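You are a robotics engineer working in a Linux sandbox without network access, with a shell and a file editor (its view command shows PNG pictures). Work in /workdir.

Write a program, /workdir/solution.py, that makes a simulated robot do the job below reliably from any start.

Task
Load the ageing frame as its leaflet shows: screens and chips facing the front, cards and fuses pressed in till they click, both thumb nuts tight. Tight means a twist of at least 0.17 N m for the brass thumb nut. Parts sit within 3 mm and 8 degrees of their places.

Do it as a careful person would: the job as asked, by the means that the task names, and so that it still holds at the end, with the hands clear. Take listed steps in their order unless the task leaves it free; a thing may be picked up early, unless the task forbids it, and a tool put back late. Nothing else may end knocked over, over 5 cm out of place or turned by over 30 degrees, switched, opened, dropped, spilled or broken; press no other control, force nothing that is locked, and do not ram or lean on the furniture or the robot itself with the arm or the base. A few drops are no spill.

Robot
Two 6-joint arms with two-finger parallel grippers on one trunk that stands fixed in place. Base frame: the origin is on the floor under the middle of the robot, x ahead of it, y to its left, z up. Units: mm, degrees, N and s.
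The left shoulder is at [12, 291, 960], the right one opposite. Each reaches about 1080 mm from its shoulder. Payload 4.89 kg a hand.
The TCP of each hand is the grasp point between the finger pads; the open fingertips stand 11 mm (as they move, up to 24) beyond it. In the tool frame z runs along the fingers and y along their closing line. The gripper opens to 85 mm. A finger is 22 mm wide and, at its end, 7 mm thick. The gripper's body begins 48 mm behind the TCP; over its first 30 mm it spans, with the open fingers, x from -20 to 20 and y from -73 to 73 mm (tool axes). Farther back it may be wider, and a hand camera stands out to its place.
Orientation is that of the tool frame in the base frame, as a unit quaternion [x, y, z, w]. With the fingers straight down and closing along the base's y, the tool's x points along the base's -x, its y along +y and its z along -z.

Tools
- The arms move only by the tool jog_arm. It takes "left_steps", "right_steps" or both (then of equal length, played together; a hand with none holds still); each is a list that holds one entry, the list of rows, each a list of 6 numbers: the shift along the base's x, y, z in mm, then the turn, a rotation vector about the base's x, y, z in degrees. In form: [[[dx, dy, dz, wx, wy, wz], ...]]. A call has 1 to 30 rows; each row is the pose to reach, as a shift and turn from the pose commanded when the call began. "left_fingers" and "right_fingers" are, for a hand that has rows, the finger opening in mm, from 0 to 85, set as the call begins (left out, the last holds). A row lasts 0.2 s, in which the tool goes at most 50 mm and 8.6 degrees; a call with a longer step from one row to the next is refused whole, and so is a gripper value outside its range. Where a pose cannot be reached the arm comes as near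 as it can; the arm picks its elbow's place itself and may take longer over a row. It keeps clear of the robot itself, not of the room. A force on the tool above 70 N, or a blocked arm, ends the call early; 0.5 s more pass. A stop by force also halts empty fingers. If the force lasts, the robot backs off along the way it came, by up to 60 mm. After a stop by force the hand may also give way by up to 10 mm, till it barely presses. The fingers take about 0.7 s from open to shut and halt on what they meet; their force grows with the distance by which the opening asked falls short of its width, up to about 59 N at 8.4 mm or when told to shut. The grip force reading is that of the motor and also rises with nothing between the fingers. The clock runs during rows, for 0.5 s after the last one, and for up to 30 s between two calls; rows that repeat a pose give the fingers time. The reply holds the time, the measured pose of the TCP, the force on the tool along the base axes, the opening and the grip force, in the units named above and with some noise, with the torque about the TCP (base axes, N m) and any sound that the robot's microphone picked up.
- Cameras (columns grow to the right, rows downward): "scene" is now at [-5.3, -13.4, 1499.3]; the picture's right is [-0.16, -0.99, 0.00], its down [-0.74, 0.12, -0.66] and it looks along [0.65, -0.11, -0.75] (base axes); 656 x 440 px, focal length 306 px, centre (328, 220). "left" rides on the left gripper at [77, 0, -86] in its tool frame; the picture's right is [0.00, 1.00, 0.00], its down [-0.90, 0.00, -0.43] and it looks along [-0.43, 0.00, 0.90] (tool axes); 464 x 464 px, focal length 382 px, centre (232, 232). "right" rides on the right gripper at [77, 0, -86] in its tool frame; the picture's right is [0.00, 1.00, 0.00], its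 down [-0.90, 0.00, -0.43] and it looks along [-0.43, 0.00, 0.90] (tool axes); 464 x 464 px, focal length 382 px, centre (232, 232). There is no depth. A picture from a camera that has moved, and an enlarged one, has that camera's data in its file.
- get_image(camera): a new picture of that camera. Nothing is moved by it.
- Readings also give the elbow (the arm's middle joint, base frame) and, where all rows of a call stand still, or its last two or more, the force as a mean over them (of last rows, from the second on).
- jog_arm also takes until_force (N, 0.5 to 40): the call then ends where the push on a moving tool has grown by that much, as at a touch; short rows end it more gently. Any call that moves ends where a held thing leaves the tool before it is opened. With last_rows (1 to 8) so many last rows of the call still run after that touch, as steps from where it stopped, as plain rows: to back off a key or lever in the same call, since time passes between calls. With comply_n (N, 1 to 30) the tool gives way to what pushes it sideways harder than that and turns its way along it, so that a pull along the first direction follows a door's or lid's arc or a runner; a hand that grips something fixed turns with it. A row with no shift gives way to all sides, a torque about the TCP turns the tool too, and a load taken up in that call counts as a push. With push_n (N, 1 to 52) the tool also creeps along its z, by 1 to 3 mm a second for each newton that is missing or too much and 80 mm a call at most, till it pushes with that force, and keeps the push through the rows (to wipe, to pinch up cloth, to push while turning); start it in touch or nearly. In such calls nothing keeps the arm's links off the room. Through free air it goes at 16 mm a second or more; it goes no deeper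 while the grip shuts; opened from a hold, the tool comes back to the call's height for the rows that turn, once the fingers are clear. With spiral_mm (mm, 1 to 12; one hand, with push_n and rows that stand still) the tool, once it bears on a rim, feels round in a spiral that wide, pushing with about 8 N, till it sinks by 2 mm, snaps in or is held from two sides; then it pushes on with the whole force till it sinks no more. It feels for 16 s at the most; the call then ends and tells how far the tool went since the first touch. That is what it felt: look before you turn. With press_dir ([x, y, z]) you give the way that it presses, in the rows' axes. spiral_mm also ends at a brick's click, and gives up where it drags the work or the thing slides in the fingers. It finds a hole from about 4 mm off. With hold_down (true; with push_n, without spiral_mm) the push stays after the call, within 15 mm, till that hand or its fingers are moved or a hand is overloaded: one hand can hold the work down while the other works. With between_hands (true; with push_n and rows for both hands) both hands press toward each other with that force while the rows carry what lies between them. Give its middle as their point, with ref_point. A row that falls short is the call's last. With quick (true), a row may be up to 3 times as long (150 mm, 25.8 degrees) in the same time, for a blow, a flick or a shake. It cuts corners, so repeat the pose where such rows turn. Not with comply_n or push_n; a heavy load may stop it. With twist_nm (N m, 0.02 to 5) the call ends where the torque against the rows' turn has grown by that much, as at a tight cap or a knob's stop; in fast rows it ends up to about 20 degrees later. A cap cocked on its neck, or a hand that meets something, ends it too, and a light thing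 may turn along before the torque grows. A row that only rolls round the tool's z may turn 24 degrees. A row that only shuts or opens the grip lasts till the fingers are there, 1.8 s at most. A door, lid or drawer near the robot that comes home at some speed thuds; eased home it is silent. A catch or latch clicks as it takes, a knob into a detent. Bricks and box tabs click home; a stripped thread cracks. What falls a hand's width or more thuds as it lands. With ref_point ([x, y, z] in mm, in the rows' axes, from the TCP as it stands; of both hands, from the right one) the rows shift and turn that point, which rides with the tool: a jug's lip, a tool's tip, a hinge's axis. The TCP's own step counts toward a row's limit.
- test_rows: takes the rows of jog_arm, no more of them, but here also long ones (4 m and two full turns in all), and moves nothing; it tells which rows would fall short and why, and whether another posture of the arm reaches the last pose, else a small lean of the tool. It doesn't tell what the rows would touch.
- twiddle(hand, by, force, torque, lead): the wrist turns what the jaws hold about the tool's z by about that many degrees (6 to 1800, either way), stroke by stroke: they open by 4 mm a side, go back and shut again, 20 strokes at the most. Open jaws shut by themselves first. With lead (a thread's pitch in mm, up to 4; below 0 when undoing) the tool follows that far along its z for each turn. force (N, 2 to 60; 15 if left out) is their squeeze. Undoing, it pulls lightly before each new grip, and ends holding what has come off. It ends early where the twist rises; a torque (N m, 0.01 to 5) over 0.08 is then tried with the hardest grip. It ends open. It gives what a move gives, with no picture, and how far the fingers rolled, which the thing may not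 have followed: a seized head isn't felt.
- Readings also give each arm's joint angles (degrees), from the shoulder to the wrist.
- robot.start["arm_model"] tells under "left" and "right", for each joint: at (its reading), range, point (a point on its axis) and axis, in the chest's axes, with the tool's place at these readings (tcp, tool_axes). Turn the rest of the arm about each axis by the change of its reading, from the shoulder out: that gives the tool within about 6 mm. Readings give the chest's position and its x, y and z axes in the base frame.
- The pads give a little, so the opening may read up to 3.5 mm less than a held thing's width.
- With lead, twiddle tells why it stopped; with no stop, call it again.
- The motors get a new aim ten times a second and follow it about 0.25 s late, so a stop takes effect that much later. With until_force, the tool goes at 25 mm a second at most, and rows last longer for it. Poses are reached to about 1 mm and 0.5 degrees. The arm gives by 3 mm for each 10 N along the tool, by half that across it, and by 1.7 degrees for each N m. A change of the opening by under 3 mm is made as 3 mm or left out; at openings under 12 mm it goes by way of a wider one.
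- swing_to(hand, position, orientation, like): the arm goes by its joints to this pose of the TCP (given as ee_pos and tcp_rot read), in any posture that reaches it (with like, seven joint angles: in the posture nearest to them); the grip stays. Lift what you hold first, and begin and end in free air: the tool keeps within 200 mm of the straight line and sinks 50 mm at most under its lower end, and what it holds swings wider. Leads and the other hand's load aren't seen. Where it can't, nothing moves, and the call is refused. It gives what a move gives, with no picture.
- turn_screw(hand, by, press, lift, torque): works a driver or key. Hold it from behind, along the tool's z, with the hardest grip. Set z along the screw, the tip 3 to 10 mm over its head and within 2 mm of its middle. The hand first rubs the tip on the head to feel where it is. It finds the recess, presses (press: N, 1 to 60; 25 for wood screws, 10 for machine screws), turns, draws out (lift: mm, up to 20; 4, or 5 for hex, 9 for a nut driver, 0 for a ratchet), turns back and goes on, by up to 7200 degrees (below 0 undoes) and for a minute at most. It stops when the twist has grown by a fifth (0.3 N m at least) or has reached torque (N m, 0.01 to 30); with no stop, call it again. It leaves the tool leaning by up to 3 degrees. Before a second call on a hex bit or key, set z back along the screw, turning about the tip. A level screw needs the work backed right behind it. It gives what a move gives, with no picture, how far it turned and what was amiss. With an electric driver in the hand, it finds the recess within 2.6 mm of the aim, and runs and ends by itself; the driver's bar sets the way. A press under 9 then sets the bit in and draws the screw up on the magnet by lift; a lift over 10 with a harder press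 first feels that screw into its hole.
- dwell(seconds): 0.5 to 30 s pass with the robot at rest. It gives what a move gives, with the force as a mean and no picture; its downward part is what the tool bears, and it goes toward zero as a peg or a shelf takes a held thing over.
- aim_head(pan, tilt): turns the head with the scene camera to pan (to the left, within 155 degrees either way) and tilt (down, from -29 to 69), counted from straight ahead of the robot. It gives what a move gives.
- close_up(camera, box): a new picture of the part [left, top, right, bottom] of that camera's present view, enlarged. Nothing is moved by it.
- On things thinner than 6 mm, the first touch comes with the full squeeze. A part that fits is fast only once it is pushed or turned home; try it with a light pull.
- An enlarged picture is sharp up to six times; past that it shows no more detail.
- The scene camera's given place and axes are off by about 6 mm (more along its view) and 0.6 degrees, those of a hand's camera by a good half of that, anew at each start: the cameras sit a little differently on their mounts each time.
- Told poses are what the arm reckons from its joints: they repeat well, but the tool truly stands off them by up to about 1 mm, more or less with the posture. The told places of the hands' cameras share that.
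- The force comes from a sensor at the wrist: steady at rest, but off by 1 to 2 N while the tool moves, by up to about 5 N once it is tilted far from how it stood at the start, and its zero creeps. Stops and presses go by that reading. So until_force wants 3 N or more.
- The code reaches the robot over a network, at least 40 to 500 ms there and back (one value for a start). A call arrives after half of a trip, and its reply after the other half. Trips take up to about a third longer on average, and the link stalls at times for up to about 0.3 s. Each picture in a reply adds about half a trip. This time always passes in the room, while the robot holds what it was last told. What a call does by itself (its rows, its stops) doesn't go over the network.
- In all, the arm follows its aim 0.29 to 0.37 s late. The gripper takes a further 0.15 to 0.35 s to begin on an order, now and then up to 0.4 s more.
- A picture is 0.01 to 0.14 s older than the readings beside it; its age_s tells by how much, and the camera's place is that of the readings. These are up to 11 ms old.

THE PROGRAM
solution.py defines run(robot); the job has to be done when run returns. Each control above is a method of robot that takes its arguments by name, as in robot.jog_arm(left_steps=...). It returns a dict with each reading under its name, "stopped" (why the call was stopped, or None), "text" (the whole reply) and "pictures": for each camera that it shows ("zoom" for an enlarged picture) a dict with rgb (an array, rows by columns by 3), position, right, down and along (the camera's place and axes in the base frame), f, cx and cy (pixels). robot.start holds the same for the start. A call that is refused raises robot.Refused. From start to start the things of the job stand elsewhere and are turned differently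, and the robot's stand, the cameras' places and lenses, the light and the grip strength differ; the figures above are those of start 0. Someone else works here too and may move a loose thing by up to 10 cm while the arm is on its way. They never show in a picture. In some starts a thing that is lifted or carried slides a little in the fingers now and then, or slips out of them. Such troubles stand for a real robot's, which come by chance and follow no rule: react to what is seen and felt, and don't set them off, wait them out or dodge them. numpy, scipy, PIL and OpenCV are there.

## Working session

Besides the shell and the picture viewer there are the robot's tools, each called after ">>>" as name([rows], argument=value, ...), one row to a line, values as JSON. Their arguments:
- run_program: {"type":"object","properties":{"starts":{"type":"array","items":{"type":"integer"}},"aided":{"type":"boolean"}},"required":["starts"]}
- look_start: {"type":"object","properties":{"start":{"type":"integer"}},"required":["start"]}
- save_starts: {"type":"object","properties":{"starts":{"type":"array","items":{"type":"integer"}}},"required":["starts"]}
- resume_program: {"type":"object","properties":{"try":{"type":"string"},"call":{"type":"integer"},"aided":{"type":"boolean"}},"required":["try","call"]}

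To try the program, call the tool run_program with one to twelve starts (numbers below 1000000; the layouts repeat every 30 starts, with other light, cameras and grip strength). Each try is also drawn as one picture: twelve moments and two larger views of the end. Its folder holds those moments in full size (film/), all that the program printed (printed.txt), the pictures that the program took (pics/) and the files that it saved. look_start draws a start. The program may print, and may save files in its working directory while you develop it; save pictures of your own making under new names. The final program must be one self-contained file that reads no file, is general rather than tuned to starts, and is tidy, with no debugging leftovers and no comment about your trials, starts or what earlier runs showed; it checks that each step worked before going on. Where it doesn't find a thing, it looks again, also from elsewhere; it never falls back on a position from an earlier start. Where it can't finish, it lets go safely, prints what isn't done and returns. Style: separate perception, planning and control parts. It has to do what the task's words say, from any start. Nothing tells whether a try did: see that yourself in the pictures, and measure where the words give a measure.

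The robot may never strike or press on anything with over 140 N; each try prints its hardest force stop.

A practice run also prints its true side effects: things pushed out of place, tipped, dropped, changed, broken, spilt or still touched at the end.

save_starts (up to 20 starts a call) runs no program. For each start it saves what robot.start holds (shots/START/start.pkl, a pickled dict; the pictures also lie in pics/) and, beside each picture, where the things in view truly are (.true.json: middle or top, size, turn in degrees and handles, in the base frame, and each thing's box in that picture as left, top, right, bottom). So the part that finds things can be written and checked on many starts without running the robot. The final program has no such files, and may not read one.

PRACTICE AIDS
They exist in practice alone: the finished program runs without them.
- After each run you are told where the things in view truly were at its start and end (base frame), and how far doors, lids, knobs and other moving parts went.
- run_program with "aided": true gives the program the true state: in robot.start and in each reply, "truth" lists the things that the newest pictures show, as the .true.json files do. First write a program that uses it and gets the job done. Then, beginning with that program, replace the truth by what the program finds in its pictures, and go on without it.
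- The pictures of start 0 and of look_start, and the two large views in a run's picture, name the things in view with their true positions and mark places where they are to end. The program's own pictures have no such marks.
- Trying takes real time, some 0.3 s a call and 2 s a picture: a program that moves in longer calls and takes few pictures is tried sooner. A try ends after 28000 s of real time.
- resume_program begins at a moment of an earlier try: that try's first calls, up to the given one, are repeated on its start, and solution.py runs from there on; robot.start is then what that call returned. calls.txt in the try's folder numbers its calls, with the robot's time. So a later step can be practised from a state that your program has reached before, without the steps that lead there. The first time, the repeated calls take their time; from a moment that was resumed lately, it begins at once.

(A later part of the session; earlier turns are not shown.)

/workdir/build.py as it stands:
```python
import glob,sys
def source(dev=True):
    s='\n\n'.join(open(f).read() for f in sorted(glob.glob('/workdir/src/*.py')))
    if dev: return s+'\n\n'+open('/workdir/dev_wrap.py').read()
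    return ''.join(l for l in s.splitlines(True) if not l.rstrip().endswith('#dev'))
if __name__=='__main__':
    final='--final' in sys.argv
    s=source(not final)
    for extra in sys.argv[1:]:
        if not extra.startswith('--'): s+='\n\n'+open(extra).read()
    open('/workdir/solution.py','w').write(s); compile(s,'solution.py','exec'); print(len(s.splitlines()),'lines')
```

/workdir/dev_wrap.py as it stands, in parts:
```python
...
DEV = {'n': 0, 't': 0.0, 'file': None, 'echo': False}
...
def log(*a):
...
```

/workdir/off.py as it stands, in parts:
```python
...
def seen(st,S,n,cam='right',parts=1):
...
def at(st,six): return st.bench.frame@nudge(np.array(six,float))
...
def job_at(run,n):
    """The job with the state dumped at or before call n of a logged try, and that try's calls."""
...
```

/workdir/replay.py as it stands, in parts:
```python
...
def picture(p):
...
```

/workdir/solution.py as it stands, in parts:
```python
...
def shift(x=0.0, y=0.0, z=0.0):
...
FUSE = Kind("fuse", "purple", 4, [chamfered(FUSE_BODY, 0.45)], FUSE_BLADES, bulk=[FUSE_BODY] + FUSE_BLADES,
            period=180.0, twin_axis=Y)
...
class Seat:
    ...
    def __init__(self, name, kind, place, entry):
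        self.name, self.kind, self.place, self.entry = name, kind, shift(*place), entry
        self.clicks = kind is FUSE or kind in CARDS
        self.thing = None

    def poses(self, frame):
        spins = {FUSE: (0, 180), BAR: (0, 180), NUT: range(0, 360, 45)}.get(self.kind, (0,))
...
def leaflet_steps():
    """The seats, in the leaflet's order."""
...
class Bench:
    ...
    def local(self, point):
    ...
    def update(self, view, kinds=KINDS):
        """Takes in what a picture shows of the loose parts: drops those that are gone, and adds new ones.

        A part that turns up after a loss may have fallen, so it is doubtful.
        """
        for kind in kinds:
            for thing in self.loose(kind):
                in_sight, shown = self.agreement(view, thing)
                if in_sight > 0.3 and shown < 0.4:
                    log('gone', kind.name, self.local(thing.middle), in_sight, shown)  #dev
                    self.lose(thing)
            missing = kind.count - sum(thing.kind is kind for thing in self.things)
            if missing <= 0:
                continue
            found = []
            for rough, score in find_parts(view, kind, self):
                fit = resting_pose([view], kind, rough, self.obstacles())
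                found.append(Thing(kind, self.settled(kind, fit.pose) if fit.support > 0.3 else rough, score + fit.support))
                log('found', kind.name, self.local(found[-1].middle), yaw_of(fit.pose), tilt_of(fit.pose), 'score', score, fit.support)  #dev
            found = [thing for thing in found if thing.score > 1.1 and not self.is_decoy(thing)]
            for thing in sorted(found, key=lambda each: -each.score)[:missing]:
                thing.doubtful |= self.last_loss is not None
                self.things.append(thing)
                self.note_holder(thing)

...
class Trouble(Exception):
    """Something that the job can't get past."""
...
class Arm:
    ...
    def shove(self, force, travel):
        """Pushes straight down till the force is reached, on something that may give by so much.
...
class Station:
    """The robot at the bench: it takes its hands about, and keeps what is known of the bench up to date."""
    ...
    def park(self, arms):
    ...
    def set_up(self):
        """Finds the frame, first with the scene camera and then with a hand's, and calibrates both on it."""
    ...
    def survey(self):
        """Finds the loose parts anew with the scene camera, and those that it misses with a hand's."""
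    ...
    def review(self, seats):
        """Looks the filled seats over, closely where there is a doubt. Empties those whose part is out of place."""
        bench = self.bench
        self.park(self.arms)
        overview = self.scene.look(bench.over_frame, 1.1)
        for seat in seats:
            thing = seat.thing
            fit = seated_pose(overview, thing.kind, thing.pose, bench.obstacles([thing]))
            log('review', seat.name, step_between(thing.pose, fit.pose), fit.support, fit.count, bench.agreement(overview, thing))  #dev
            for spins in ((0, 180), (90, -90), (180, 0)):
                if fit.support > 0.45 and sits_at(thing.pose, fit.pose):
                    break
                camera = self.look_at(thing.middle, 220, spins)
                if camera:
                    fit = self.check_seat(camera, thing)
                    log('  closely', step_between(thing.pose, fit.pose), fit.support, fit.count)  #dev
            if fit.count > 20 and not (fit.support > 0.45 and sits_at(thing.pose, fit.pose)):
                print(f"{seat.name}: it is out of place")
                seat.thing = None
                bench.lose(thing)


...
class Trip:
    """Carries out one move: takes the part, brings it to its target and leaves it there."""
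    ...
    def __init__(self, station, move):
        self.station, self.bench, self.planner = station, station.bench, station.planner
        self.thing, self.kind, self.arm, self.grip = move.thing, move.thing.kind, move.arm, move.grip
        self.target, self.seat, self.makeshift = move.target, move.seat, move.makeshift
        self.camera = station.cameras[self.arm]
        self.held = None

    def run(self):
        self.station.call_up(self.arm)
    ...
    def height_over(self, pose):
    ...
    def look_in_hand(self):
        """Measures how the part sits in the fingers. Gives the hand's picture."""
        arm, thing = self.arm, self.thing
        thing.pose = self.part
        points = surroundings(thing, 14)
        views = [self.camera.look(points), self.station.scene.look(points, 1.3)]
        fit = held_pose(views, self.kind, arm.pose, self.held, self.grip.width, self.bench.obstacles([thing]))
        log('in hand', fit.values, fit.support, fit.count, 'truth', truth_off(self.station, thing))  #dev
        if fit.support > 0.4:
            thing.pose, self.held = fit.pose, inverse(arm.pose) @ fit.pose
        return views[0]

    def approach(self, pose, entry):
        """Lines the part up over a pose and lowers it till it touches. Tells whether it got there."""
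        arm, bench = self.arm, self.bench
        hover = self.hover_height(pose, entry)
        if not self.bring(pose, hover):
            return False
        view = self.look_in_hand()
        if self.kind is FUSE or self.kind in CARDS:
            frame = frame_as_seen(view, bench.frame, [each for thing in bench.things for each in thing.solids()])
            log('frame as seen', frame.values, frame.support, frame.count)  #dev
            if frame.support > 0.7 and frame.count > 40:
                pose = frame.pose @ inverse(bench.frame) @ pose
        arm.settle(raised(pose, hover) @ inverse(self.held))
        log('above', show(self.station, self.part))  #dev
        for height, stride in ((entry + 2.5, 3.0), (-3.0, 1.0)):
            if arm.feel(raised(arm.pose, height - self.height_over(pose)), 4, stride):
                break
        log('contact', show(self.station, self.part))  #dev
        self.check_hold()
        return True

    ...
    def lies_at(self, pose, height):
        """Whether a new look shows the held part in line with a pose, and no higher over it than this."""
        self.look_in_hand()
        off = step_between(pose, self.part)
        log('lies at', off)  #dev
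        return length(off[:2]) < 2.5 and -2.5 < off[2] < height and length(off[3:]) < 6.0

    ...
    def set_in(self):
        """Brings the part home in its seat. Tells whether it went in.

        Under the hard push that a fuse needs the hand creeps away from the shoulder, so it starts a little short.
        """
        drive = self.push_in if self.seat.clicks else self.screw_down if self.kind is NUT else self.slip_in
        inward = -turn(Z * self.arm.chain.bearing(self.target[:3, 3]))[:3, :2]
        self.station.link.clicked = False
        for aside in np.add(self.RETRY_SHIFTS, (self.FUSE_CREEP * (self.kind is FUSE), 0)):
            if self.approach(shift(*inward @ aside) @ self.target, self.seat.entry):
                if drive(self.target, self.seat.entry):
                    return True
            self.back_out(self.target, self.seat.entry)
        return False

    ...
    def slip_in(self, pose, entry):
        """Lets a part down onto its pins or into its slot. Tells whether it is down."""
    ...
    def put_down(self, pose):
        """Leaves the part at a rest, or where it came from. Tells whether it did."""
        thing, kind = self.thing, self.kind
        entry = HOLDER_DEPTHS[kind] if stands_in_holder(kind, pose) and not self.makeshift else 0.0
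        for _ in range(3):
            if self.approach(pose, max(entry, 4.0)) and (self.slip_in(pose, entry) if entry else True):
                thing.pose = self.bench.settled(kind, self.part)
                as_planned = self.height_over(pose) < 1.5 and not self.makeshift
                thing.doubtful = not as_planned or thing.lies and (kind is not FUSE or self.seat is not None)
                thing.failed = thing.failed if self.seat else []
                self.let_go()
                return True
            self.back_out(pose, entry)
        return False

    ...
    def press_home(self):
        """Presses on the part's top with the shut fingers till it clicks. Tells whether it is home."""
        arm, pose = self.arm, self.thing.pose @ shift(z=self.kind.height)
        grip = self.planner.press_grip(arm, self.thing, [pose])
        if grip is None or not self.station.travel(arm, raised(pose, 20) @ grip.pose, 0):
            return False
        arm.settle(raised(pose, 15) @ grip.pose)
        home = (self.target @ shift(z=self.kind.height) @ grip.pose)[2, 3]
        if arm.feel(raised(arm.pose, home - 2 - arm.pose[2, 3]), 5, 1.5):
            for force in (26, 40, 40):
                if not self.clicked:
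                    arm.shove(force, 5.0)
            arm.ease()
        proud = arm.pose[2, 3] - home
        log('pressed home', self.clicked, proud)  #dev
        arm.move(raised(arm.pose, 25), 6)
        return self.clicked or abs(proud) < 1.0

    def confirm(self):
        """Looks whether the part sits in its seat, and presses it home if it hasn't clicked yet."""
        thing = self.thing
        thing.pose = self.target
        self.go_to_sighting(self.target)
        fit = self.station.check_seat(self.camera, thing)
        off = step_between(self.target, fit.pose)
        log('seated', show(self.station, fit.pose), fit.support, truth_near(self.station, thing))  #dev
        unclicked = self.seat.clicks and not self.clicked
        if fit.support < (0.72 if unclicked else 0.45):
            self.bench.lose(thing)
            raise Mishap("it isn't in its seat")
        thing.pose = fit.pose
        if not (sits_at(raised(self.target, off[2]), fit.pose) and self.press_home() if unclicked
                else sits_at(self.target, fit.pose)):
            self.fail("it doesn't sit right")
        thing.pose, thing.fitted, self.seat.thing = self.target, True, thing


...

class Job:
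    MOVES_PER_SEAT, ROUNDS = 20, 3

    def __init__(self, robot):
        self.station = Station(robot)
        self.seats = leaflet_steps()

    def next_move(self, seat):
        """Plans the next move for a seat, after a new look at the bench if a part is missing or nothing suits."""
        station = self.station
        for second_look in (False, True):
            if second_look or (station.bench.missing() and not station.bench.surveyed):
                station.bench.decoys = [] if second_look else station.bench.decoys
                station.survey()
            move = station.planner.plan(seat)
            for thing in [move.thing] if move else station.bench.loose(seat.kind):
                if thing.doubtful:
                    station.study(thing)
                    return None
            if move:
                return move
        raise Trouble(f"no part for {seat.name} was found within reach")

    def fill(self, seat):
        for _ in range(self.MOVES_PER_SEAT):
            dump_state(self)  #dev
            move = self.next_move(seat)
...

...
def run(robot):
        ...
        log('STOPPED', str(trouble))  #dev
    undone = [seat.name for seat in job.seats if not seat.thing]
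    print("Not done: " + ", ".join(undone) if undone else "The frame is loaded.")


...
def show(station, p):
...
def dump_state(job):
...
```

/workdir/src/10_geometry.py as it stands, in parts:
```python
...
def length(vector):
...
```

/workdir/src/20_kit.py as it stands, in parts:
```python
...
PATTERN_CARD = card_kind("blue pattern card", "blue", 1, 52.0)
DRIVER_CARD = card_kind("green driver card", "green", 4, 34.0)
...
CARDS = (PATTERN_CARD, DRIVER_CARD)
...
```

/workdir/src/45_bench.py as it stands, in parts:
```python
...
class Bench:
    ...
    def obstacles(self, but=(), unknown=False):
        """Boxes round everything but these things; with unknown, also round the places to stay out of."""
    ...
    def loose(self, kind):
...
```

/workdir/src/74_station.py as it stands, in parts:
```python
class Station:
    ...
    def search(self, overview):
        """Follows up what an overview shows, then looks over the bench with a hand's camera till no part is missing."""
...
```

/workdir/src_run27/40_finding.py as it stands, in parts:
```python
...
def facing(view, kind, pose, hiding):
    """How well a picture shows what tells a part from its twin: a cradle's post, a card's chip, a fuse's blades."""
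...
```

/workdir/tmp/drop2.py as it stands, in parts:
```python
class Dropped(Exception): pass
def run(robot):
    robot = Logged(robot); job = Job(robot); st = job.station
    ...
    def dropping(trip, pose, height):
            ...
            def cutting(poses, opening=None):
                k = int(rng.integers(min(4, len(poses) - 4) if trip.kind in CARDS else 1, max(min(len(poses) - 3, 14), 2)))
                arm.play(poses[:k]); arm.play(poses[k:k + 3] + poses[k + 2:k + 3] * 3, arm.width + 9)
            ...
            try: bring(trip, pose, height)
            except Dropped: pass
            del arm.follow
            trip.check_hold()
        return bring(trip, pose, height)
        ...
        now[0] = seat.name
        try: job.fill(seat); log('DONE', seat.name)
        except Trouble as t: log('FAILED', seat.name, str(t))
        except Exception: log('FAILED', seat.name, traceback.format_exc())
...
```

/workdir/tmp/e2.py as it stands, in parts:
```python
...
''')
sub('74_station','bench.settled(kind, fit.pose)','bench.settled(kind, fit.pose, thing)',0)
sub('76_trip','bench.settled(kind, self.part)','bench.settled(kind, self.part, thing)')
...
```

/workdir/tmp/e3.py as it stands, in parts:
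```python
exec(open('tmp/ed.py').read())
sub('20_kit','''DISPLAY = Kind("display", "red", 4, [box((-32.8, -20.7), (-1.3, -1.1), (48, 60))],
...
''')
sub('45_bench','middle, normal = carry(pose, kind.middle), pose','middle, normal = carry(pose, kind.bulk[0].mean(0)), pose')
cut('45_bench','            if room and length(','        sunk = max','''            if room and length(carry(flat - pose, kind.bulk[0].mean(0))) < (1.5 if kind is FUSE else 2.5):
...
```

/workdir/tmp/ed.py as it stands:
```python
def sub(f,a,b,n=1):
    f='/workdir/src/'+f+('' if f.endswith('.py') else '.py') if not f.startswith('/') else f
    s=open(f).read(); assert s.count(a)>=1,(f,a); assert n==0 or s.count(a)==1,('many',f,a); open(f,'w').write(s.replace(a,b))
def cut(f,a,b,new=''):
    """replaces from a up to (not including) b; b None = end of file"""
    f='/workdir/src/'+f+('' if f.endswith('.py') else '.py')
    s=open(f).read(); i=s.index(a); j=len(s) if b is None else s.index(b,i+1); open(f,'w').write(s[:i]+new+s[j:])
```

```bash
cd /workdir && sed -n 95,299p src/40_finding.py
```

```text
    edges += [(np.linspace((side * half, 0, 5), (side * half, 0, 70), 8), -side * X) for side in (-1, 1)]
    offsets = box(np.arange(-150, 150, 4.0), np.arange(130, 330, 3.0), [0]) @ bench.ground[:3, :3].T
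    best_score, best_pose = 0.0, None
    for yaw in np.arange(-9, 9.1, 1.5):
        pose, score = bench.ground @ turn(Z * yaw), 0.0
        for points, inward in edges:
            inside, outside = (sample(view.cue("light"), view.project(offsets[:, None] + carry(pose @ lean, each)))
                               for each in (points + 3.5 * inward, points - 3.5 * inward))
            score = score + np.clip(inside - outside, -0.3, 0.3).mean(1) * (1.0 if inward is Z else 0.4)
        if score.max() > best_score:
            best_score, best_pose = score.max(), shift(*offsets[score.argmax()]) @ pose
    log('leaflet', bench.local(best_pose[:3, 3]), yaw_of(best_pose), best_score)  #dev
    return best_pose if best_score > 0.2 else None


def stands_in_holder(kind, pose):
    return (kind in HOLDERS or kind is FUSE) and (tilt_of(pose) < 30 or kind is DISPLAY and pose[2, 0] > 0.98)


def match_part(view, kind, evidence, anchor, stances, bench):
    """Best place for a part round a pixel. evidence is 1 on its colour, -1 off it and 0 where hidden."""
    best_score, best_pose = -1.0, None
    for stance in stances:
        rise = carry(stance, kind.middle)[2]
        spot = view.on_plane(anchor, bench.height + rise)
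        if not stands_in_holder(kind, stance):
            spot = view.on_plane(anchor, bench.support(spot) + rise)
        pose = shift(*(spot - carry(stance, kind.middle))) @ stance
        outlines = [view.hull(solid)[1] for solid in carried(pose, kind.coloured)]
        low, high = np.concatenate(outlines).min(0), np.concatenate(outlines).max(0)
        coarse = max(1, int(length(high - low) / 70))
        border = max(2, int(2.5 * view.scale_at(spot) / coarse))
        corner = np.floor(low / coarse).astype(int) - border
        body = np.zeros(np.ceil(high / coarse).astype(int)[::-1] + border + 1 - corner[::-1], np.uint8)
        for k, outline in enumerate(outlines):
            cv2.fillConvexPoly(body, np.round(((outline + 0.5) / coarse - 0.5 - corner) * 16).astype(np.int32), 1,
                               shift=4)
            if k < len(kind.badge):
                badge = body.copy()
        ring = cv2.dilate(body, np.ones((2 * border + 1,) * 2, np.uint8)) - body
        template = (badge / max(badge.sum(), 1) - 0.4 * ring / max(ring.sum(), 1)).astype(np.float32)
        slack = int(0.6 * max(body.shape))
        to_window = np.array([[1 / coarse, 0, 0.5 / coarse - 0.5 - corner[0] + slack],
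                              [0, 1 / coarse, 0.5 / coarse - 0.5 - corner[1] + slack]])
        window = cv2.warpAffine(evidence, to_window, (body.shape[1] + 2 * slack, body.shape[0] + 2 * slack))
        _, score, _, peak = cv2.minMaxLoc(cv2.matchTemplate(window, template, cv2.TM_CCORR))
        if score / 1.4 > best_score:
            found = view.on_plane(anchor + (np.array(peak) - slack) * coarse, spot[2])
            best_score, best_pose = score / 1.4, shift(*(found - spot)) @ pose
    return best_pose, best_score


def strange_patches(view, kind, bench):
    """The patches of a kind's colour that no known part explains, largest first; and the evidence for matching them."""
    known = view.silhouette(bench.of_colour(kind.cue))
    hidden = view.blind_spots(bench.height) | ndimage.binary_dilation(known, iterations=2)
    colour = (view.cue(kind.cue) > 0.5) & ~hidden
    labels = ndimage.label(colour)[0]
    patches = [np.argwhere(labels[window] == k + 1)[:, ::-1] + (window[1].start, window[0].start)
               for k, window in enumerate(ndimage.find_objects(labels))]
    return sorted(patches, key=len, reverse=True)[:40], np.where(hidden, 0, np.where(colour, 1, -1)).astype(np.float32)


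def anchor_of(view, kind, bench, pixels):
    """The middle pixel of a patch that may be a part on the bench, and its rough place; None for both if it can't be."""
    if len(pixels) >= 10:
        anchor = pixels[np.argmin(np.linalg.norm(pixels - pixels.mean(0), axis=1))].astype(float)
        spot = view.on_plane(anchor, bench.height + kind.middle[2])
        face = np.prod(np.sort(np.ptp(np.concatenate(kind.badge), axis=0))[1:])
        if 0.15 * face < len(pixels) / view.scale_at(spot) ** 2 < 16 * face and bench.is_work_area(view, spot):
            return anchor, spot
    return None, None


def find_parts(view, kind, bench):
    """Rough poses, with their scores, of the parts of one kind that a picture shows at rest besides the known ones."""
    patches, evidence = strange_patches(view, kind, bench)
    found = []
    for pixels in patches:
        for _ in range(kind.count):
            anchor, spot = anchor_of(view, kind, bench, pixels[evidence[pixels[:, 1], pixels[:, 0]] > 0])
            if anchor is None:
                break
            pose, score = match_part(view, kind, evidence, anchor, bench.stances(kind, spot), bench)
            if score < 0.5:
                break
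            found.append((pose, score))
            evidence[ndimage.binary_dilation(view.silhouette(carried(pose, kind.coloured)), np.ones((3, 3)))] = 0
    return found


def traces(view, kind, bench):
    """Rough places of what may be parts of one kind in any attitude, besides the known ones."""
    anchors = [anchor_of(view, kind, bench, pixels)[0] for pixels in strange_patches(view, kind, bench)[0]]
    return [view.on_plane(anchor, bench.support(view.on_plane(anchor, bench.height + FRAME_HEIGHT)) + 12)
            for anchor in anchors if anchor is not None]


def refine_part(views, kind, pose, pivot, spread, hiding=(), reaches=(5, 3, 2, 1, 1), **options):
    """Fits a part's exact pose. spread is the doubt about its shift and turn along the pivot's axes."""
    in_pivot = inverse(pivot) @ pose
    return fit_outline(views, kind.model, lambda values: pivot @ nudge(values) @ in_pivot, spread, reaches,
                       list(hiding) + (carried(pose, kind.plain) if kind in (CRADLE, FUSE) else []), **options)


def brightness(view, points):
    seen = view.sees(points)
    return float(np.median(sample(view.cue("light"), view.project(points[seen])))) if seen.any() else np.nan


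def facing(view, kind, pose, hiding):
    """How well a picture shows what tells a part from its twin: a cradle's post, a card's chip, a fuse's blades."""
    hiding = hiding + carried(pose, kind.bulk[:1])
    if kind is CRADLE:
        return -brightness(view, carry(pose, filling(kind.plain[0])))
    if kind in CARDS:
        eye, points = carry(inverse(pose), view.eye), carry(pose, filling(CARD_CHIP))
        bare = np.where(sample(view.cue(kind.cue), view.project(points)) > 0.3, 0.5, -0.5) * view.sees(points, hiding)
        return bare.mean() * np.clip(4 * eye[1] / length(eye), -1, 1) ** 3
    if kind is BAR:
        return pose[2, 2]
    if kind is NUT:
        collar = carry(pose, cylinder(0, 0, 4, [2], 8))
        shown = np.mean((sample(view.cue(kind.cue), view.project(collar)) - 0.5) * view.sees(collar))
        return pose[2, 2] + shown - 3 * (clearance([carry(pose, block(0, 0, 8, 8, (0, 4)))], hiding[:-1], 1.0) < -2)
    across, sides = np.arange(-10, 10.1, 0.25), np.unique(np.array(FUSE_BLADES)[..., 0])
    points = carry(pose, box(across, [0], (1.5, 2.5, 3.5, 4.5)))
    if view.sees(points, hiding).mean() < 0.5:
        return 0.0
    levels = sample(view.cue("light"), view.project(points)).reshape(len(across), -1)
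    steps = np.log(ndimage.maximum_filter1d(np.abs(np.median(levels[4:] - levels[:-4], axis=1)), 3) / 0.06 + 0.33)
    blades = carry(pose, np.concatenate([filling(blade) for blade in FUSE_BLADES]))
    on_body = np.mean((sample(view.cue(kind.cue), view.project(blades)) > 0.9) & view.sees(blades, hiding))
    return max(np.interp(sides + aside, across[2:-2], steps).mean() for aside in np.arange(-2, 2.1, 0.25)) - 4 * on_body


def told_from_twin(views, kind, rough, spread, hiding):
    """Fits a part near a rough pose, either way round."""
    pivot = placed(carry(rough, kind.middle), yaw_of(rough))
    first, second = (refine_part(views, kind, pose, pivot, spread, hiding) for pose in (rough, rough @ kind.twin))
    lead = np.nansum([facing(view, kind, second.pose, hiding) - facing(view, kind, first.pose, hiding) for view in views])
    log('facing', kind.name, lead, first.support, second.support, [(facing(v, kind, first.pose, hiding), facing(v, kind, second.pose, hiding)) for v in views])  #dev
    return second if lead + second.support - first.support > 0 else first


def resting_pose(views, kind, rough, hiding):
    """Exact pose of a part that rests somewhere. Two views also give its slant."""
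    upright = tilt_of(rough) < 45
    spread = (5, 5, 0.2, 0.2, 0.2, 6) if upright else (5, 5, 0.5, 3, 3, 8)
    if kind in HOLDERS and upright:
        spread = (5, 5, 0.2, 2.5, 0.5, 1.5)
    if len(views) > 1:
        spread = (5, 5, 3, 10, 10, 8)
    elif kind is CRADLE or kind is FUSE and not upright:
        return told_from_twin(views, kind, rough, spread, hiding)
    return refine_part(views, kind, rough, placed(carry(rough, kind.middle), yaw_of(rough)), spread, hiding)


def held_pose(views, kind, tool, held, width, hiding):
    """Pose of a part between the pads: about where it was taken, unless it shows to have slid in their plane.

    views are the hand's picture and the scene's. Each camera's place is corrected a little along with it.
    """
    pivot, pose = tool @ shift(z=tip_reach(width) - 5), tool @ held
    places = [view.pose for view in views]

    def camera(values, view):
        k = views.index(view)
        return places[k] @ shift(*values[6 + 2 * k:8 + 2 * k])

    def fitted(spread, reaches, start=(0, 0, 0)):
        return refine_part(views, kind, pose, pivot, np.r_[spread, 0.4, 0.1, 0.45, 0.45], hiding, reaches, camera=camera,
                           per_edge=12, start=np.r_[start[0], 0, start[1], 0, start[2], np.zeros(5)])

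    best = taken = fitted((0.3, 0.05, 0.3, 1.0, 0.6, 0.4), (1.5, 1, 1))
    slid = max((fitted((1.5, 0.05, 3.5, 1.0, 4.0, 0.4), (3, 2, 1, 1), start)
                for start in itertools.product((0, 3, -3), (0, 4, 8, -3), (0, 8, -8))), key=lambda fit: fit.merit)
    log('  as taken', taken.values, taken.support, taken.count, taken.merit)  #dev
    log('  slid', slid.values, slid.support, slid.count, slid.merit)  #dev
    if slid.merit > taken.merit + 4:
        best = slid
    for view in views:
        view.pose = camera(best.values, view)
    return best


def seated_pose(view, kind, place, hiding):
    """Pose of a part that should sit at a place: just there, unless it shows to be off."""
    there, off = (refine_part([view], kind, place, place @ shift(*kind.middle), spread, hiding, reaches, per_edge=12)
                  for spread, reaches in (((0.7, 0.7, 0.6, 1, 1, 0.6), (1.5, 1, 1)), ((3, 2, 3, 2, 4, 1.5), (5, 3, 2, 1, 1))))
    return off if off.merit > there.merit + 2 else there


def sits_at(place, pose):
    """Whether a part's pose is within the job's tolerance of its place."""
    off = step_between(place, pose)
    return length(off[:3]) < 3.0 and length(off[3:]) < 7.0


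def frame_as_seen(view, frame, hiding):
    """The frame's pose by the sockets in one picture, which cancels that camera's errors."""
    pivot = placed(view.on_plane(view.size / 2, frame[2, 3]), yaw_of(frame))
    in_pivot = inverse(pivot) @ frame
    return fit_outline([view], lambda eye: {"dark": SOCKETS},
                       lambda values: pivot @ placed((*values[:2], 0), values[2]) @ in_pivot, (1, 1, 0.2), (2, 1, 1), hiding)
```

```bash
cd /workdir && cat > tmp/t33.py <<'E'
exec(open('off.py').read()); import re,glob
DEV['echo']=False
for f in sorted(glob.glob('runs/025_start*/log.txt')):
    run='25:'+f.split('start')[1].split('/')[0]; out=[]; side='right'
    for line in open(f):
        m=re.match(r'\[(\d+) \d+s\] MOVE.* (right|left) ',line)
        if m: side=m.group(2)
        m=re.match(r'\[(\d+) \d+s\] inspect (blue pattern card|green driver card)[^\[]*\[([^\]]*)\]',line)
        if m:
            n=int(m.group(1)); job,st,S=job_at(run,n); kind=[k for k in CARDS if k.name==m.group(2)][0]
            pose=at(st,m.group(3).split()); v=seen(st,S,n,side)
            th=min(st.bench.loose(kind),key=lambda t:length(t.pose[:3,3]-pose[:3,3])); h=st.bench.obstacles([th])
            out.append((round(facing(v,kind,pose,h),2),round(facing(v,kind,pose@kind.twin,h),2)))
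    print(run,[(float(a),float(b)) for a,b in out])
E
python3 tmp/t33.py 2>&1 | cut -c1-260; grep -h "seated\|lies at" runs/025_start*/log.txt runs/021_start*/log.txt | grep seated | sed 's/.*\] \([01]\.[0-9]*\) .*/\1/' | sort -n | head -40 | tr '\n' ' '; echo; grep -h "in hand" runs/025_start*/log.txt | sed 's/.*\] \([01]\.[0-9]*\) \([0-9]*\) truth.*/\1/' | sort -n | head -60 | tr '\n' ' '
```

```text
25:1 [(0.0, -0.0), (0.0, -0.0), (0.0, -0.0), (0.0, -0.0), (0.0, -0.0)]
25:11 [(0.0, -0.0), (0.0, -0.0), (0.0, -0.0), (0.0, -0.0), (0.0, -0.0)]
25:13 [(-0.0, 0.0), (0.0, -0.0), (0.0, -0.0), (0.0, -0.0), (0.0, -0.0)]
25:15 [(0.0, -0.0), (0.0, -0.0), (0.0, -0.0), (0.0, -0.0), (0.0, -0.0)]
25:18 [(0.0, -0.0), (0.0, -0.0), (0.0, -0.0), (0.0, -0.0), (-0.0, 0.0)]
25:19 [(-0.0, 0.0), (0.0, -0.0), (0.0, -0.0), (0.0, -0.0), (0.0, -0.0)]
25:2 [(-0.0, 0.0), (-0.0, 0.0), (-0.0, 0.0), (0.0, -0.0), (0.0, -0.0)]
25:20 [(0.0, -0.0), (0.0, -0.0), (0.0, -0.0), (0.0, -0.0), (0.0, -0.0)]
25:21 [(-0.0, 0.0), (0.0, -0.0), (0.0, -0.0), (-0.0, 0.0), (-0.0, 0.0), (0.0, -0.0), (-0.0, 0.0), (0.0, -0.0)]
25:3 [(-0.0, 0.0), (0.0, -0.0), (0.0, -0.0), (-0.0, 0.0), (0.0, -0.0)]
25:4 [(0.0, -0.0), (0.0, -0.0), (0.0, -0.0), (0.0, -0.0), (0.0, -0.0)]
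25:8 [(0.0, -0.0), (0.0, -0.0), (0.0, -0.0), (0.0, -0.0), (0.0, -0.0)]
0.50 0.75 0.77 0.77 0.77 0.78 0.79 0.80 0.80 0.80 0.80 0.80 0.80 0.81 0.81 0.81 0.81 0.81 0.81 0.81 0.82 0.82 0.82 0.82 0.83 0.83 0.83 0.83 0.83 0.83 0.84 0.85 0.87 0.87 0.88 0.88 0.88 0.88 0.88 0.88 
[1002 2568s] in hand [ 0.   -0.    0.01  0.05  0.07  0.02  0.    0.   -0.02 -0.04] 0.77 50.00 truth (([-0.7  0.6 -2.1], 90, 0, (814.00, 877.00))) [1014 2604s] in hand [-0.03 -0.   -0.28 -0.04  1.45  0.01  0.    0.   -0.    0.  ] 0.86 49.00 truth (([-0.   0.5 -1.5], 90, 0, (782.00, 846.00))) [1017 2609s] in hand [ 0.03  0.    0.03  0.08  0.02  0.04  0.    0.    0.06 -0.07] 0.85 50.00 truth (([-0.2  0.6 -1.5], 90, 1, (813.00, 877.00))) [1024 2621s] in hand [-0.   -0.    0.01  0.11  0.06 -0.01  0.    0.   -0.06 -0.05] 0.89 49.00 truth (([-0.8  0.1 -1.9], 90, 0, (790.00, 852.00))) [1027 2627s] in hand [-0.03 -0.   -0.    0.09  0.04 -0.04  0.    0.   -0.14 -0.03] 0.87 49.00 truth (([-0.   0.3 -1.7], 90, 0, (814.00, 876.00))) [1034 2640s] in hand [-0.   -0.    0.01 -0.15  0.05  0.02  0.    0.   -0.04 -0.04] 0.80 49.00 truth (([-0.6 -0.  -1.3], 90, 0, (784.00, 846.00))) [1038 2650s] in hand [-0.93 -0.    0.09  0.46  1.11 -0.02  0.    0.   -0.15 -0.02] 0.91 53.00 truth (([-0.2 -0.1 -1.4], 89, 1, (766.00, 826.00))) [1046 2665s] in hand [-0.07 -0.   -0.02 -0.02  0.05 -0.07  0.    0.   -0.2   0.06] 0.94 36.00 truth (([-1.4  0.6 -1.3], 88, 1, (744.00, 804.00))) [106 264s] in hand [ 0.06 -0.    0.08  0.18  0.04  0.    0.    0.01 -0.11 -0.06] 0.98 123.00 truth () [1061 2694s] in hand [ 0.05 -0.    0.06  0.15 -0.1   0.    0.    0.    0.02 -0.19] 0.92 49.00 truth (([-1.3  0.  -1.3], 90, 0, (816.00, 876.00))) [107 222s] in hand [ 0.04 -0.    0.07 -0.35  0.03  0.01 -0.06  0.01 -0.09 -0.04] 0.95 120.00 truth (([-0.4  0.3 -0.8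], 1, 0, (783.00, 827.00))) [1072 2729s] in hand [-0.    0.   -0.03 -0.03  0.17  0.1   0.    0.    0.09  0.11] 0.81 49.00 truth (([-1.2  0.2 -1.6], 90, 0, (783.00, 846.00))) [1075 2735s] in hand [ 0.01  0.   -0.    0.02  0.13  0.06  0.    0.    0.05  0.01] 0.86 49.00 truth (([-1.   0.2 -0.9], 90, 0, (814.00, 877.00))) [108 208s] in hand [-0.01 -0.    0.07 -0.38  0.03 -0.08  0.03  0.01 -0.28  0.02] 0.96 125.00 truth (([0.1 0.9 0.2], 1, 0, (783.00, 827.00))) [108 224s] in hand [-0.11 -0.   -0.01  0.48  0.05 -0.08  0.06 -0.   -0.27  0.05] 0.96 130.00 truth (([ 0.9  0.1 -0.1], 1, 0, (783.00, 827.00))) [1081 2745s] in hand [ 0.02  0.   -0.02 -0.01  0.13  0.1   0.    0.    0.2   0.1 ] 0.83 49.00 truth (([-1.   0.9 -1.5], 90, 0, (790.00, 852.00))) [1084 2751s] in hand [ 0.01  0.   -0.02 -0.12  0.08  0.07  0.    0.    0.13  0.08] 0.85 49.00 truth (([-1.2  0.4 -1.5], 90, 0, (814.00, 876.00))) [1090 2762s] in hand [ 0.    0.   -0.    0.1   0.08  0.02  0.    0.    0.01  0.01] 0.85 49.00 truth (([-1.   0.1 -1.6], 90, 0, (790.00, 852.00))) [1093 2767s] in hand [ 0.    0.   -0.01 -0.09  0.06  0.03  0.    0.    0.05  0.04] 0.87 49.00 truth (([-0.2  0.3 -1.7], 90, 0, (815.00, 876.00))) [1098 2776s] in hand [ 0.01  0.   -0.01 -0.01  0.04  0.01  0.    0.    0.11  0.05] 0.87 49.00 truth (([ 0.1  0.7 -1.7], 90, 0, (791.00, 852.00))) [110 236s] in hand [-0.12  0.    2.58  0.6   0.47  0.03 -0.12  0.01  0.2   0.01] 0.86 138.00 truth (([ 1.1  0.  -2.6], 2, 0, (780.00, 825.00))) [1101 2782s] in hand [-0.03 -0.    0.   -0.01 -0.01 -0.08  0.    0.   -0.15 -0.03] 0.86 49.00 truth (([-0.7  0.6 -1.6], 90, 0, (815.00, 876.00))) [1108 2794s] in hand [-0.   -0.    0.01  0.1   0.03 -0.02  0.    0.   -0.07 -0.05] 0.85 49.00 truth (([-0.5  0.5 -1.4], 90, 0, (791.00, 851.00))) [111 256s] in hand [-0.07 -0.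    0.02  0.07 -0.1  -0.01  0.12 -0.    0.15 -0.09] 0.88 134.00 truth (([0.2 0.8 0.3], 0, 0, (783.00, 827.00))) [1111 2799s] in hand [-0.01 -0.    0.01  0.04  0.01 -0.02  0.    0.   -0.06 -0.04] 0.87 49.00 truth (([-0.6 -0.2 -1.6], 90, 0, (815.00, 876.00))) [1118 2812s] in hand [ 0.    0.   -0.01 -0.03  0.12  0.06  0.    0.    0.04  0.02] 0.87 49.00 truth (([-0.3  0.3 -1.1], 90, 0, (791.00, 851.00))) [112 233s] in hand [-0.01  0.    0.03 -0.07  0.01  0.07 -0.31  0.    0.    0.  ] 1.00 48.00 truth (([0.2 0.3 0.1], 2, 0, (759.00, 804.00))) [1122 2822s] in hand [-0.78 -0.   -0.46  0.    0.08 -0.05  0.    0.   -0.09  0.02] 0.94 54.00 truth (([-0.8 -0.3 -1.5], 90, 0, (766.00, 827.00))) [113 237s] in hand [ 0.19 -0.    0.14 -0.5  -0.03 -0.08  0.22  0.03 -0.02  0.03] 0.92 130.00 truth (([-0.6 -0.1 -0.4], 1, 0, (783.00, 827.00))) [1130 2836s] in hand [ 0.    0.   -0.02  0.01  0.03  0.01  0.    0.    0.06  0.06] 1.00 37.00 truth (([-1.6  0.7 -1.3], 90, 1, (744.00, 804.00))) [1144 2863s] in hand [ 0.02  0.    0.03  0.11  0.03  0.06  0.    0.    0.04 -0.07] 0.89 49.00 truth (([-0.7  0.5 -1.9], 90, 0, (815.00, 876.00))) [1149 2872s] in hand [ 0.    0.   -0.   -0.05  0.03 -0.    0.    0.    0.03  0.01] 0.85 49.00 truth (([-0.2  0.9 -1.4], 90, 0, (791.00, 851.00))) [1152 2878s] in hand [ 0.02  0.    0.03 -0.05 -0.    0.04  0.    0.    0.05 -0.07] 0.89 49.00 truth (([-0.7  0.5 -1.7], 90, 0, (815.00, 876.00))) [1157 2887s] in hand [ 0.02 -0.    0.03  0.15 -0.04 -0.01  0.    0.    0.02 -0.07] 0.85 49.00 truth (([-0.2  0.1 -1.4], 90, 0, (791.00, 851.00))) [1160 2892s] in hand [ 0.02 -0.    0.05  0.09 -0.04  0.01  0.    0.   -0.03 -0.13] 0.87 49.00 truth (([-0.5 -0.1 -1.8], 90, 0, (815.00, 876.00))) [1166 2903s] in hand [-0.01 -0.   -0.    0.05  0.01 -0.05  0.    0.   -0.05 -0.01] 0.89 49.00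 truth (([-0.4  0.6 -1.2], 90, 0, (791.00, 851.00))) [1169 2908s] in hand [ 0.03  0.    0.04 -0.08 -0.04  0.02  0.    0.    0.06 -0.09] 0.87 49.00 truth (([-0.2  0.9 -1.6], 90, 0, (815.00, 875.00))) [117 225s] in hand [-0.17  0.   -0.13 -0.05 -0.03 -0.01 -0.05 -0.02 -0.02  0.1 ] 0.96 121.00 truth () [117 229s] in hand [-0.01 -0.    0.05 -0.28  0.03 -0.08  0.2   0.01 -0.16  0.02] 0.97 127.00 truth (([-0.   0.1 -0.2], 1, 0, (783.00, 827.00))) [117 272s] in hand [ 0.29 -0.    0.46 -0.21  0.39 -0.05  0.14  0.    0.07  0.02] 0.94 129.00 truth () [1175 2919s] in hand [ 0.    0.    0.    0.03 -0.01 -0.02  0.    0.    0.02 -0.  ] 0.89 49.00 truth (([-0.1  0.6 -1.3], 90, 0, (791.00, 851.00))) [1178 2924s] in hand [ 0.03  0.    0.02 -0.22 -0.    0.04  0.    0.    0.1  -0.01] 0.87 49.00 truth (([-0.4  0.3 -1.5], 90, 0, (815.00, 876.00))) [1184 2935s] in hand [ 0.04  0.    0.02  0.1  -0.    0.05  0.    0.    0.12 -0.03] 0.85 49.00 truth (([-0.9  0.8 -1.3], 90, 0, (791.00, 851.00))) [1187 2940s] in hand [ 0.    0.    0.   -0.02 -0.01 -0.01  0.    0.    0.02  0.  ] 0.91 49.00 truth (([-0.5  0.9 -0.8], 90, 0, (815.00, 876.00))) [1193 2951s] in hand [-0.02 -0.   -0.    0.12  0.   -0.06  0.    0.   -0.12 -0.03] 0.89 49.00 truth (([-0.5  0.1 -1.2], 90, 0, (791.00, 851.00))) [1197 2961s] in hand [-0.73 -0.   -0.87  0.34  0.58 -0.    0.    0.   -0.1   0.01] 0.94 53.00 truth (([-0.1  0.4 -0.2], 89, 1, (766.00, 827.00))) [1207 2976s] in hand [-0.03 -0.    0.01  0.02 -0.06 -0.07  0.    0.   -0.13 -0.04] 1.00 38.00 truth (([-1.5  0.2 -1.3], 89, 1, (744.00, 805.00))) [121 246s] in hand [-0.04  0.    0.   -0.03  0.02  0.03 -0.14 -0.    0.    0.  ] 1.00 48.00 truth (([-0.6  0.4  0.1], 1, 0, (744.00, 788.00))) [1220 3003s] in hand [ 0.04 -0.    0.09  0.19 -0.05 -0.    0.    0.   -0.12 -0.28] 0.90 48.00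 truth (([ 0.4  0.3 -2.5], 90, 0, (815.00, 875.00))) [1227 3015s] in hand [ 0.04 -0.    0.07  0.12 -0.01  0.02  0.    0.   -0.08 -0.25] 0.86 48.00 truth (([-0.2 -0.2 -2.5], 90, 0, (791.00, 851.00))) [1230 3020s] in hand [ 0.04 -0.    0.07 -0.09 -0.04 -0.    0.    0.   -0.08 -0.24] 0.88 49.00 truth (([-0.4  0.8 -2.8], 90, 0, (814.00, 875.00))) [1237 3032s] in hand [ 0.02 -0.    0.06  0.07 -0.02 -0.03  0.    0.   -0.14 -0.22] 0.83 49.00 truth (([ 0.3  0.6 -2.3], 90, 0, (791.00, 851.00))) [1240 3038s] in hand [ 0.01 -0.    0.06 -0.1  -0.02 -0.03  0.    0.   -0.15 -0.21] 0.84 49.00 truth (([-0.4  0.5 -1.6], 90, 0, (814.00, 875.00))) [1247 3050s] in hand [ 0.04 -0.    0.07  0.07 -0.01  0.01  0.    0.   -0.07 -0.23] 0.87 49.00 truth (([-0.5  0.4 -2.4], 90, 0, (791.00, 851.00))) [1250 3055s] in hand [ 0.03 -0.    0.06 -0.06 -0.03  0.01  0.    0.   -0.06 -0.21] 0.88 49.00 truth (([-0.2  0.5 -2.6], 90, 0, (814.00, 875.00))) [1257 3067s] in hand [ 0.01 -0.    0.04  0.09  0.02 -0.01  0.    0.   -0.11 -0.14] 0.85 49.00 truth (([-0.2  0.1 -2.1], 90, 0, (791.00, 852.00))) [1260 3072s] in hand [ 0.02 -0.    0.05 -0.14 -0.02 -0.    0.    0.   -0.09 -0.18] 0.85 49.00 truth (([-0.   0.2 -2.4], 90, 0, (815.00, 876.00))) [1265 3081s] in hand [ 0.01 -0.    0.04  0.02  0.01 -0.    0.    0.   -0.06 -0.13] 0.85 49.00 truth (([-0.5  0.6 -1.8], 90, 0, (791.00, 851.00))) [1268 3087s] in hand [-0.02 -0.    0.01 -0.02 -0.01 -0.04  0.    0.   -0.12 -0.06] 0.85 49.00 truth (([ 0.   0.7 -1.6], 90, 0, (815.00, 875.00))) [127 252s] in hand [ 0.11 -0.    0.08  1.48 -0.09  0.04  0.05  0.02  0.02 -0.04] 0.83 125.00 truth (([-1.1  1.3  0. ], 2, 0, (783.00, 827.00))) 
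```

```bash
cd /workdir && cat > tmp/t33.py <<'E'
exec(open('off.py').read()); import re,glob
DEV['echo']=False
for f in sorted(glob.glob('runs/025_start*/log.txt')):
    run='25:'+f.split('start')[1].split('/')[0]; out=[]; L=open(f).read().splitlines()
    n0=[int(re.match(r'\[(\d+)',l).group(1)) for l in L if '] leaflet' in l][0]
    n=[int(re.match(r'\[(\d+)',l).group(1)) for l in L if '] MOVE' in l][0]
    job,st,S=job_at(run,n); v=seen(st,S,n0,'scene',4)
    for th in st.bench.things:
        if th.kind in CARDS: out.append(round(float(facing(v,th.kind,th.pose,st.bench.obstacles([th]))),2))
    o2=[]
    for l in L:
        if '] MOVE' in l: name=l
        m=re.match(r'\[(\d+) \d+s\] in hand',l)
        if m and 'card' in name and ' seat ' in name: k=int(m.group(1))
        m=re.match(r'\[(\d+) \d+s\] above \[([^\]]*)\]',l)
        if m and 'card' in name and ' seat ' in name:
            job,st,S=job_at(run,k); kind=PATTERN_CARD if 'pattern' in name else DRIVER_CARD
            v=seen(st,S,k,'scene'); o2.append(round(float(facing(v,kind,at(st,m.group(2).split()),st.bench.obstacles())),2))
    print(run,out,o2)
E
python3 tmp/t33.py 2>&1 | cut -c1-200
```

```text
25:1 [0.28, 0.46, 0.39, 0.44, 0.5] [0.01, 0.07, -0.0, 0.12, 0.1]
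25:11 [0.35, 0.46, 0.5, 0.35, 0.41] [-0.05, 0.06, 0.08, 0.23, 0.17]
25:13 [0.31, 0.39, 0.43, 0.5, 0.5] [-0.0, 0.02, 0.05, 0.04, 0.11]
25:15 [0.22, 0.43, 0.5, 0.5, 0.5] [-0.03, -0.03, -0.02, -0.01]
25:18 [0.37, 0.5, 0.44, 0.46, 0.5] [0.06, 0.1, 0.04, 0.01, 0.16]
25:19 [0.3, 0.43, 0.41, 0.5, 0.5] [-0.03, 0.02, 0.08, 0.03, -0.0]
25:2 [0.31, 0.44, 0.5, 0.44, 0.5] [-0.05, -0.03, -0.0, 0.09, 0.07]
25:20 [0.35, 0.5, 0.44, 0.5, 0.5] [-0.0, 0.03, 0.01, -0.01, 0.14]
25:21 [0.35, 0.5, 0.5, 0.43, 0.41] [0.08, 0.08, 0.11, 0.14, 0.13]
25:3 [0.37, 0.5, 0.5, 0.46, 0.44] [0.03, 0.01, 0.06, 0.23, 0.13]
25:4 [0.37, 0.46, 0.41, 0.43, 0.44] [-0.0, 0.08, 0.08, 0.08, 0.14]
25:8 [0.31, 0.44, 0.48, 0.5, 0.46] [-0.01, 0.05, 0.01, 0.06, -0.0]
```

```bash
cd /workdir && python3 - <<'E'
import re,glob,collections
R=collections.defaultdict(list); C=[]; H=collections.defaultdict(list)
for f in glob.glob('runs/025_start*/log.txt')+glob.glob('runs/027_start*/log.txt'):
    name=None
    for l in open(f):
        m=re.search(r'MOVE (\w+)',l)
        if m: name=m.group(1)
        m=re.search(r'review (\w+).*?\] ([\d.]+) ([\d.]+)',l)
        if m: R[m.group(1)].append((float(m.group(2)),int(float(m.group(3)))))
        m=re.search(r'closely.*?\] ([\d.]+) ([\d.]+)',l)
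        if m: C.append((float(m.group(1)),int(float(m.group(2)))))
        m=re.search(r'in hand.*?\] ([\d.]+) ([\d.]+) truth',l)
        if m: H[name].append(float(m.group(1)))
for k,v in R.items(): print(k,len(v),sorted(v)[:8])
print(len(C),sorted(C)[:20])
for k,v in H.items(): print(k,len(v),sorted(v)[:14])
E
```

```text
pattern 9 [(0.82, 28), (0.85, 26), (0.88, 24), (0.88, 26), (0.89, 27), (0.93, 27), (0.93, 27), (0.96, 26)]
driver 36 [(0.5, 18), (0.6, 20), (0.6, 20), (0.64, 22), (0.67, 18), (0.68, 19), (0.68, 22), (0.7, 20)]
fuse 36 [(0.75, 16), (0.81, 16), (0.83, 18), (0.83, 18), (0.88, 16), (0.88, 16), (0.88, 16), (0.88, 17)]
clamp 9 [(0.97, 31), (0.98, 31), (0.98, 31), (0.99, 31), (0.99, 31), (0.99, 31), (0.99, 31), (1.0, 30)]
thumb 18 [(0.81, 26), (0.85, 26), (0.88, 24), (0.88, 26), (0.88, 26), (0.88, 26), (0.88, 26), (0.88, 26)]
cradle 36 [(0.95, 37), (0.96, 27), (0.96, 27), (0.97, 29), (0.97, 29), (0.97, 29), (0.97, 31), (0.97, 31)]
display 36 [(0.73, 46), (0.79, 45), (0.8, 46), (0.8, 46), (0.81, 43), (0.81, 44), (0.83, 44), (0.83, 45)]
0 []
pattern 34 [0.77, 0.78, 0.81, 0.83, 0.88, 0.89, 0.9, 0.9, 0.91, 0.92, 0.92, 0.92, 0.92, 0.92]
driver 66 [0.77, 0.78, 0.8, 0.8, 0.82, 0.82, 0.83, 0.83, 0.85, 0.86, 0.87, 0.88, 0.88, 0.88]
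fuse 132 [0.63, 0.65, 0.66, 0.67, 0.67, 0.67, 0.69, 0.72, 0.72, 0.73, 0.73, 0.74, 0.74, 0.74]
clamp 30 [0.92, 0.93, 0.94, 0.95, 0.96, 0.96, 0.96, 0.96, 0.96, 0.97, 0.97, 0.97, 0.97, 0.98]
thumb 27 [0.83, 0.83, 0.83, 0.84, 0.84, 0.84, 0.84, 0.85, 0.86, 0.87, 0.94, 0.96, 0.97, 0.97]
cradle 570 [0.47, 0.48, 0.49, 0.49, 0.49, 0.49, 0.5, 0.5, 0.5, 0.5, 0.51, 0.51, 0.52, 0.52]
display 484 [0.0, 0.42, 0.44, 0.48, 0.67, 0.71, 0.72, 0.73, 0.73, 0.74, 0.75, 0.75, 0.77, 0.77]
```

```bash
cd /workdir && cat > tmp/e4.py <<'E'
exec(open('tmp/ed.py').read())
sub('45_bench','''        A part that turns up after a loss may have fallen, so it is doubtful.
''','''        A part that turns up after a loss may have fallen, so it is doubtful; so is a card whose chip doesn't show.
''')
sub('45_bench','''                thing.doubtful |= self.last_loss is not None
''','''                thing.doubtful |= (self.last_loss is not None
                                   or kind in CARDS and facing(view, kind, thing.pose, self.obstacles()) < 0.05)
''')
sub('76_trip','''        self.held = None

    def run(self):''','''        self.held, self.sure = None, True

    def run(self):''')
sub('76_trip','''"""Measures how the part sits in the fingers. Gives the hand's picture."""''','''"""Measures how the part sits in the fingers, or finds that this isn't sure any more. Gives the hand's picture."""''')
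sub('76_trip','''        if fit.support > 0.4:
''','''        self.sure = fit.support > 0.55 or fit.count < 20
        if fit.support > 0.55:
''')
sub('76_trip','''    def approach(self, pose, entry):
        """Lines the part up over a pose and lowers it till it touches. Tells whether it got there."""
''','''    def approach(self, pose, entry, strict=False):
        """Lines the part up over a pose and lowers it till it touches. Tells whether it got there.

        If strict, it only does so when it is sure how the part sits in the fingers.
        """
''')
sub('76_trip','''        view = self.look_in_hand()
''','''        view = self.look_in_hand()
        if strict and not self.sure:
            return False
''')
sub('76_trip','''        return length(off[:2]) < 2.5 and''','''        return self.sure and length(off[:2]) < 2.5 and''')
sub('76_trip','''            if self.approach(shift(*inward @ aside) @ self.target, self.seat.entry):
                if drive(self.target, self.seat.entry):
                    return True
''','''            if self.approach(shift(*inward @ aside) @ self.target, self.seat.entry, True) and drive(self.target, self.seat.entry):
                return True
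''')
sub('76_trip','''and (self.slip_in(pose, entry) if entry else True):''','''and (not entry or self.slip_in(pose, entry) or not self.sure):''')
sub('76_trip','''as_planned = self.height_over(pose) < 1.5 and not self.makeshift''','''as_planned = self.sure and self.height_over(pose) < 1.5 and not self.makeshift''')
sub('76_trip','''                if not self.clicked:
                    arm.shove(force, 5.0)''','''                if not self.clicked and arm.pose[2, 3] < home + self.seat.entry:
                    arm.shove(force, 5.0)''')
sub('76_trip','(0.72 if unclicked else 0.45)','(0.72 if unclicked else 0.6)')
cut('80_job','class Job:','    def next_move','''class Job:
    MOVES_PER_SEAT = 24

    def __init__(self, robot):
        self.station = Station(robot)
        self.seats = leaflet_steps()

''')
cut('80_job','    def fill(self','def run(robot):','''    def work_on(self, seat):
        """Makes one move for a seat. Where things keep going wrong, it looks the frame and the bench over again."""
        seat.moves += 1
        if seat.moves > self.MOVES_PER_SEAT:
            raise Trouble(f"{seat.name} couldn't be fitted")
        dump_state(self)  #dev
        move = self.next_move(seat)
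        dump_state(self)  #dev
        try:
            if move:
                log('MOVE', seat.name, 'seat' if move.seat else ('rest', show(self.station, move.target)), move.arm.side, move.grip.label, move.cost, 'from', show(self.station, move.thing.pose))  #dev
                Trip(self.station, move).run()
        except Mishap as mishap:
            print(f"{seat.name}: {mishap}")
            log('MISHAP', seat.name, str(mishap))  #dev
            seat.mishaps += 1
            if seat.mishaps % 3 == 0:
                self.station.review(self.seats)
                self.station.survey()

    def undone(self):
        return [seat for seat in self.seats if not seat.thing]

    def run(self):
        try:
            if self.station.bench is None:
                self.station.set_up()
            while self.undone():
                self.work_on(self.undone()[0])
                if not self.undone():
                    self.station.review(self.seats)
        finally:
            self.station.park(self.station.arms)


''')
sub('80_job','''    undone = [seat.name for seat in job.seats if not seat.thing]
''','''    undone = [seat.name for seat in job.undone()]
''')
sub('20_kit','''        self.thing = None

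    def poses''','''        self.thing, self.moves, self.mishaps = None, 0, 0

    def poses''')
sub('74_station','''        for seat in seats:
            thing = seat.thing
''','''        for seat, thing in [(seat, seat.thing) for seat in seats if seat.thing]:
''')
s=open('tmp/drop2.py').read()
s=s.replace('''            except Dropped: pass
            del arm.follow
''','''            except Dropped: pass
            finally: del arm.follow
''').replace("k = int(rng.integers(min(4, len(poses) - 4) if trip.kind in CARDS else 1, max(min(len(poses) - 3, 14), 2)))","k = int(rng.integers(1, max(min(len(poses) - 3, 12), 2)))")
s=s.replace("        try: job.fill(seat); log('DONE', seat.name)\n","        try:\n            while not seat.thing or any(t.lies and t.kind is not FUSE or b.local(t.middle)[2] > 0 and abs(b.local(t.middle)[0]) < 150 for b in [st.bench] for t in b.loose(seat.kind)) and seat.name in SPARE and (seat := extra(seat)): job.work_on(seat)\n            log('DONE', seat.name)\n")
open('tmp/drop2.py','w').write(s)
E
python3 tmp/e4.py; python3 build.py && python3 -c "import ast;ast.parse(open('solution.py').read())"
```

```text
2546 lines
```

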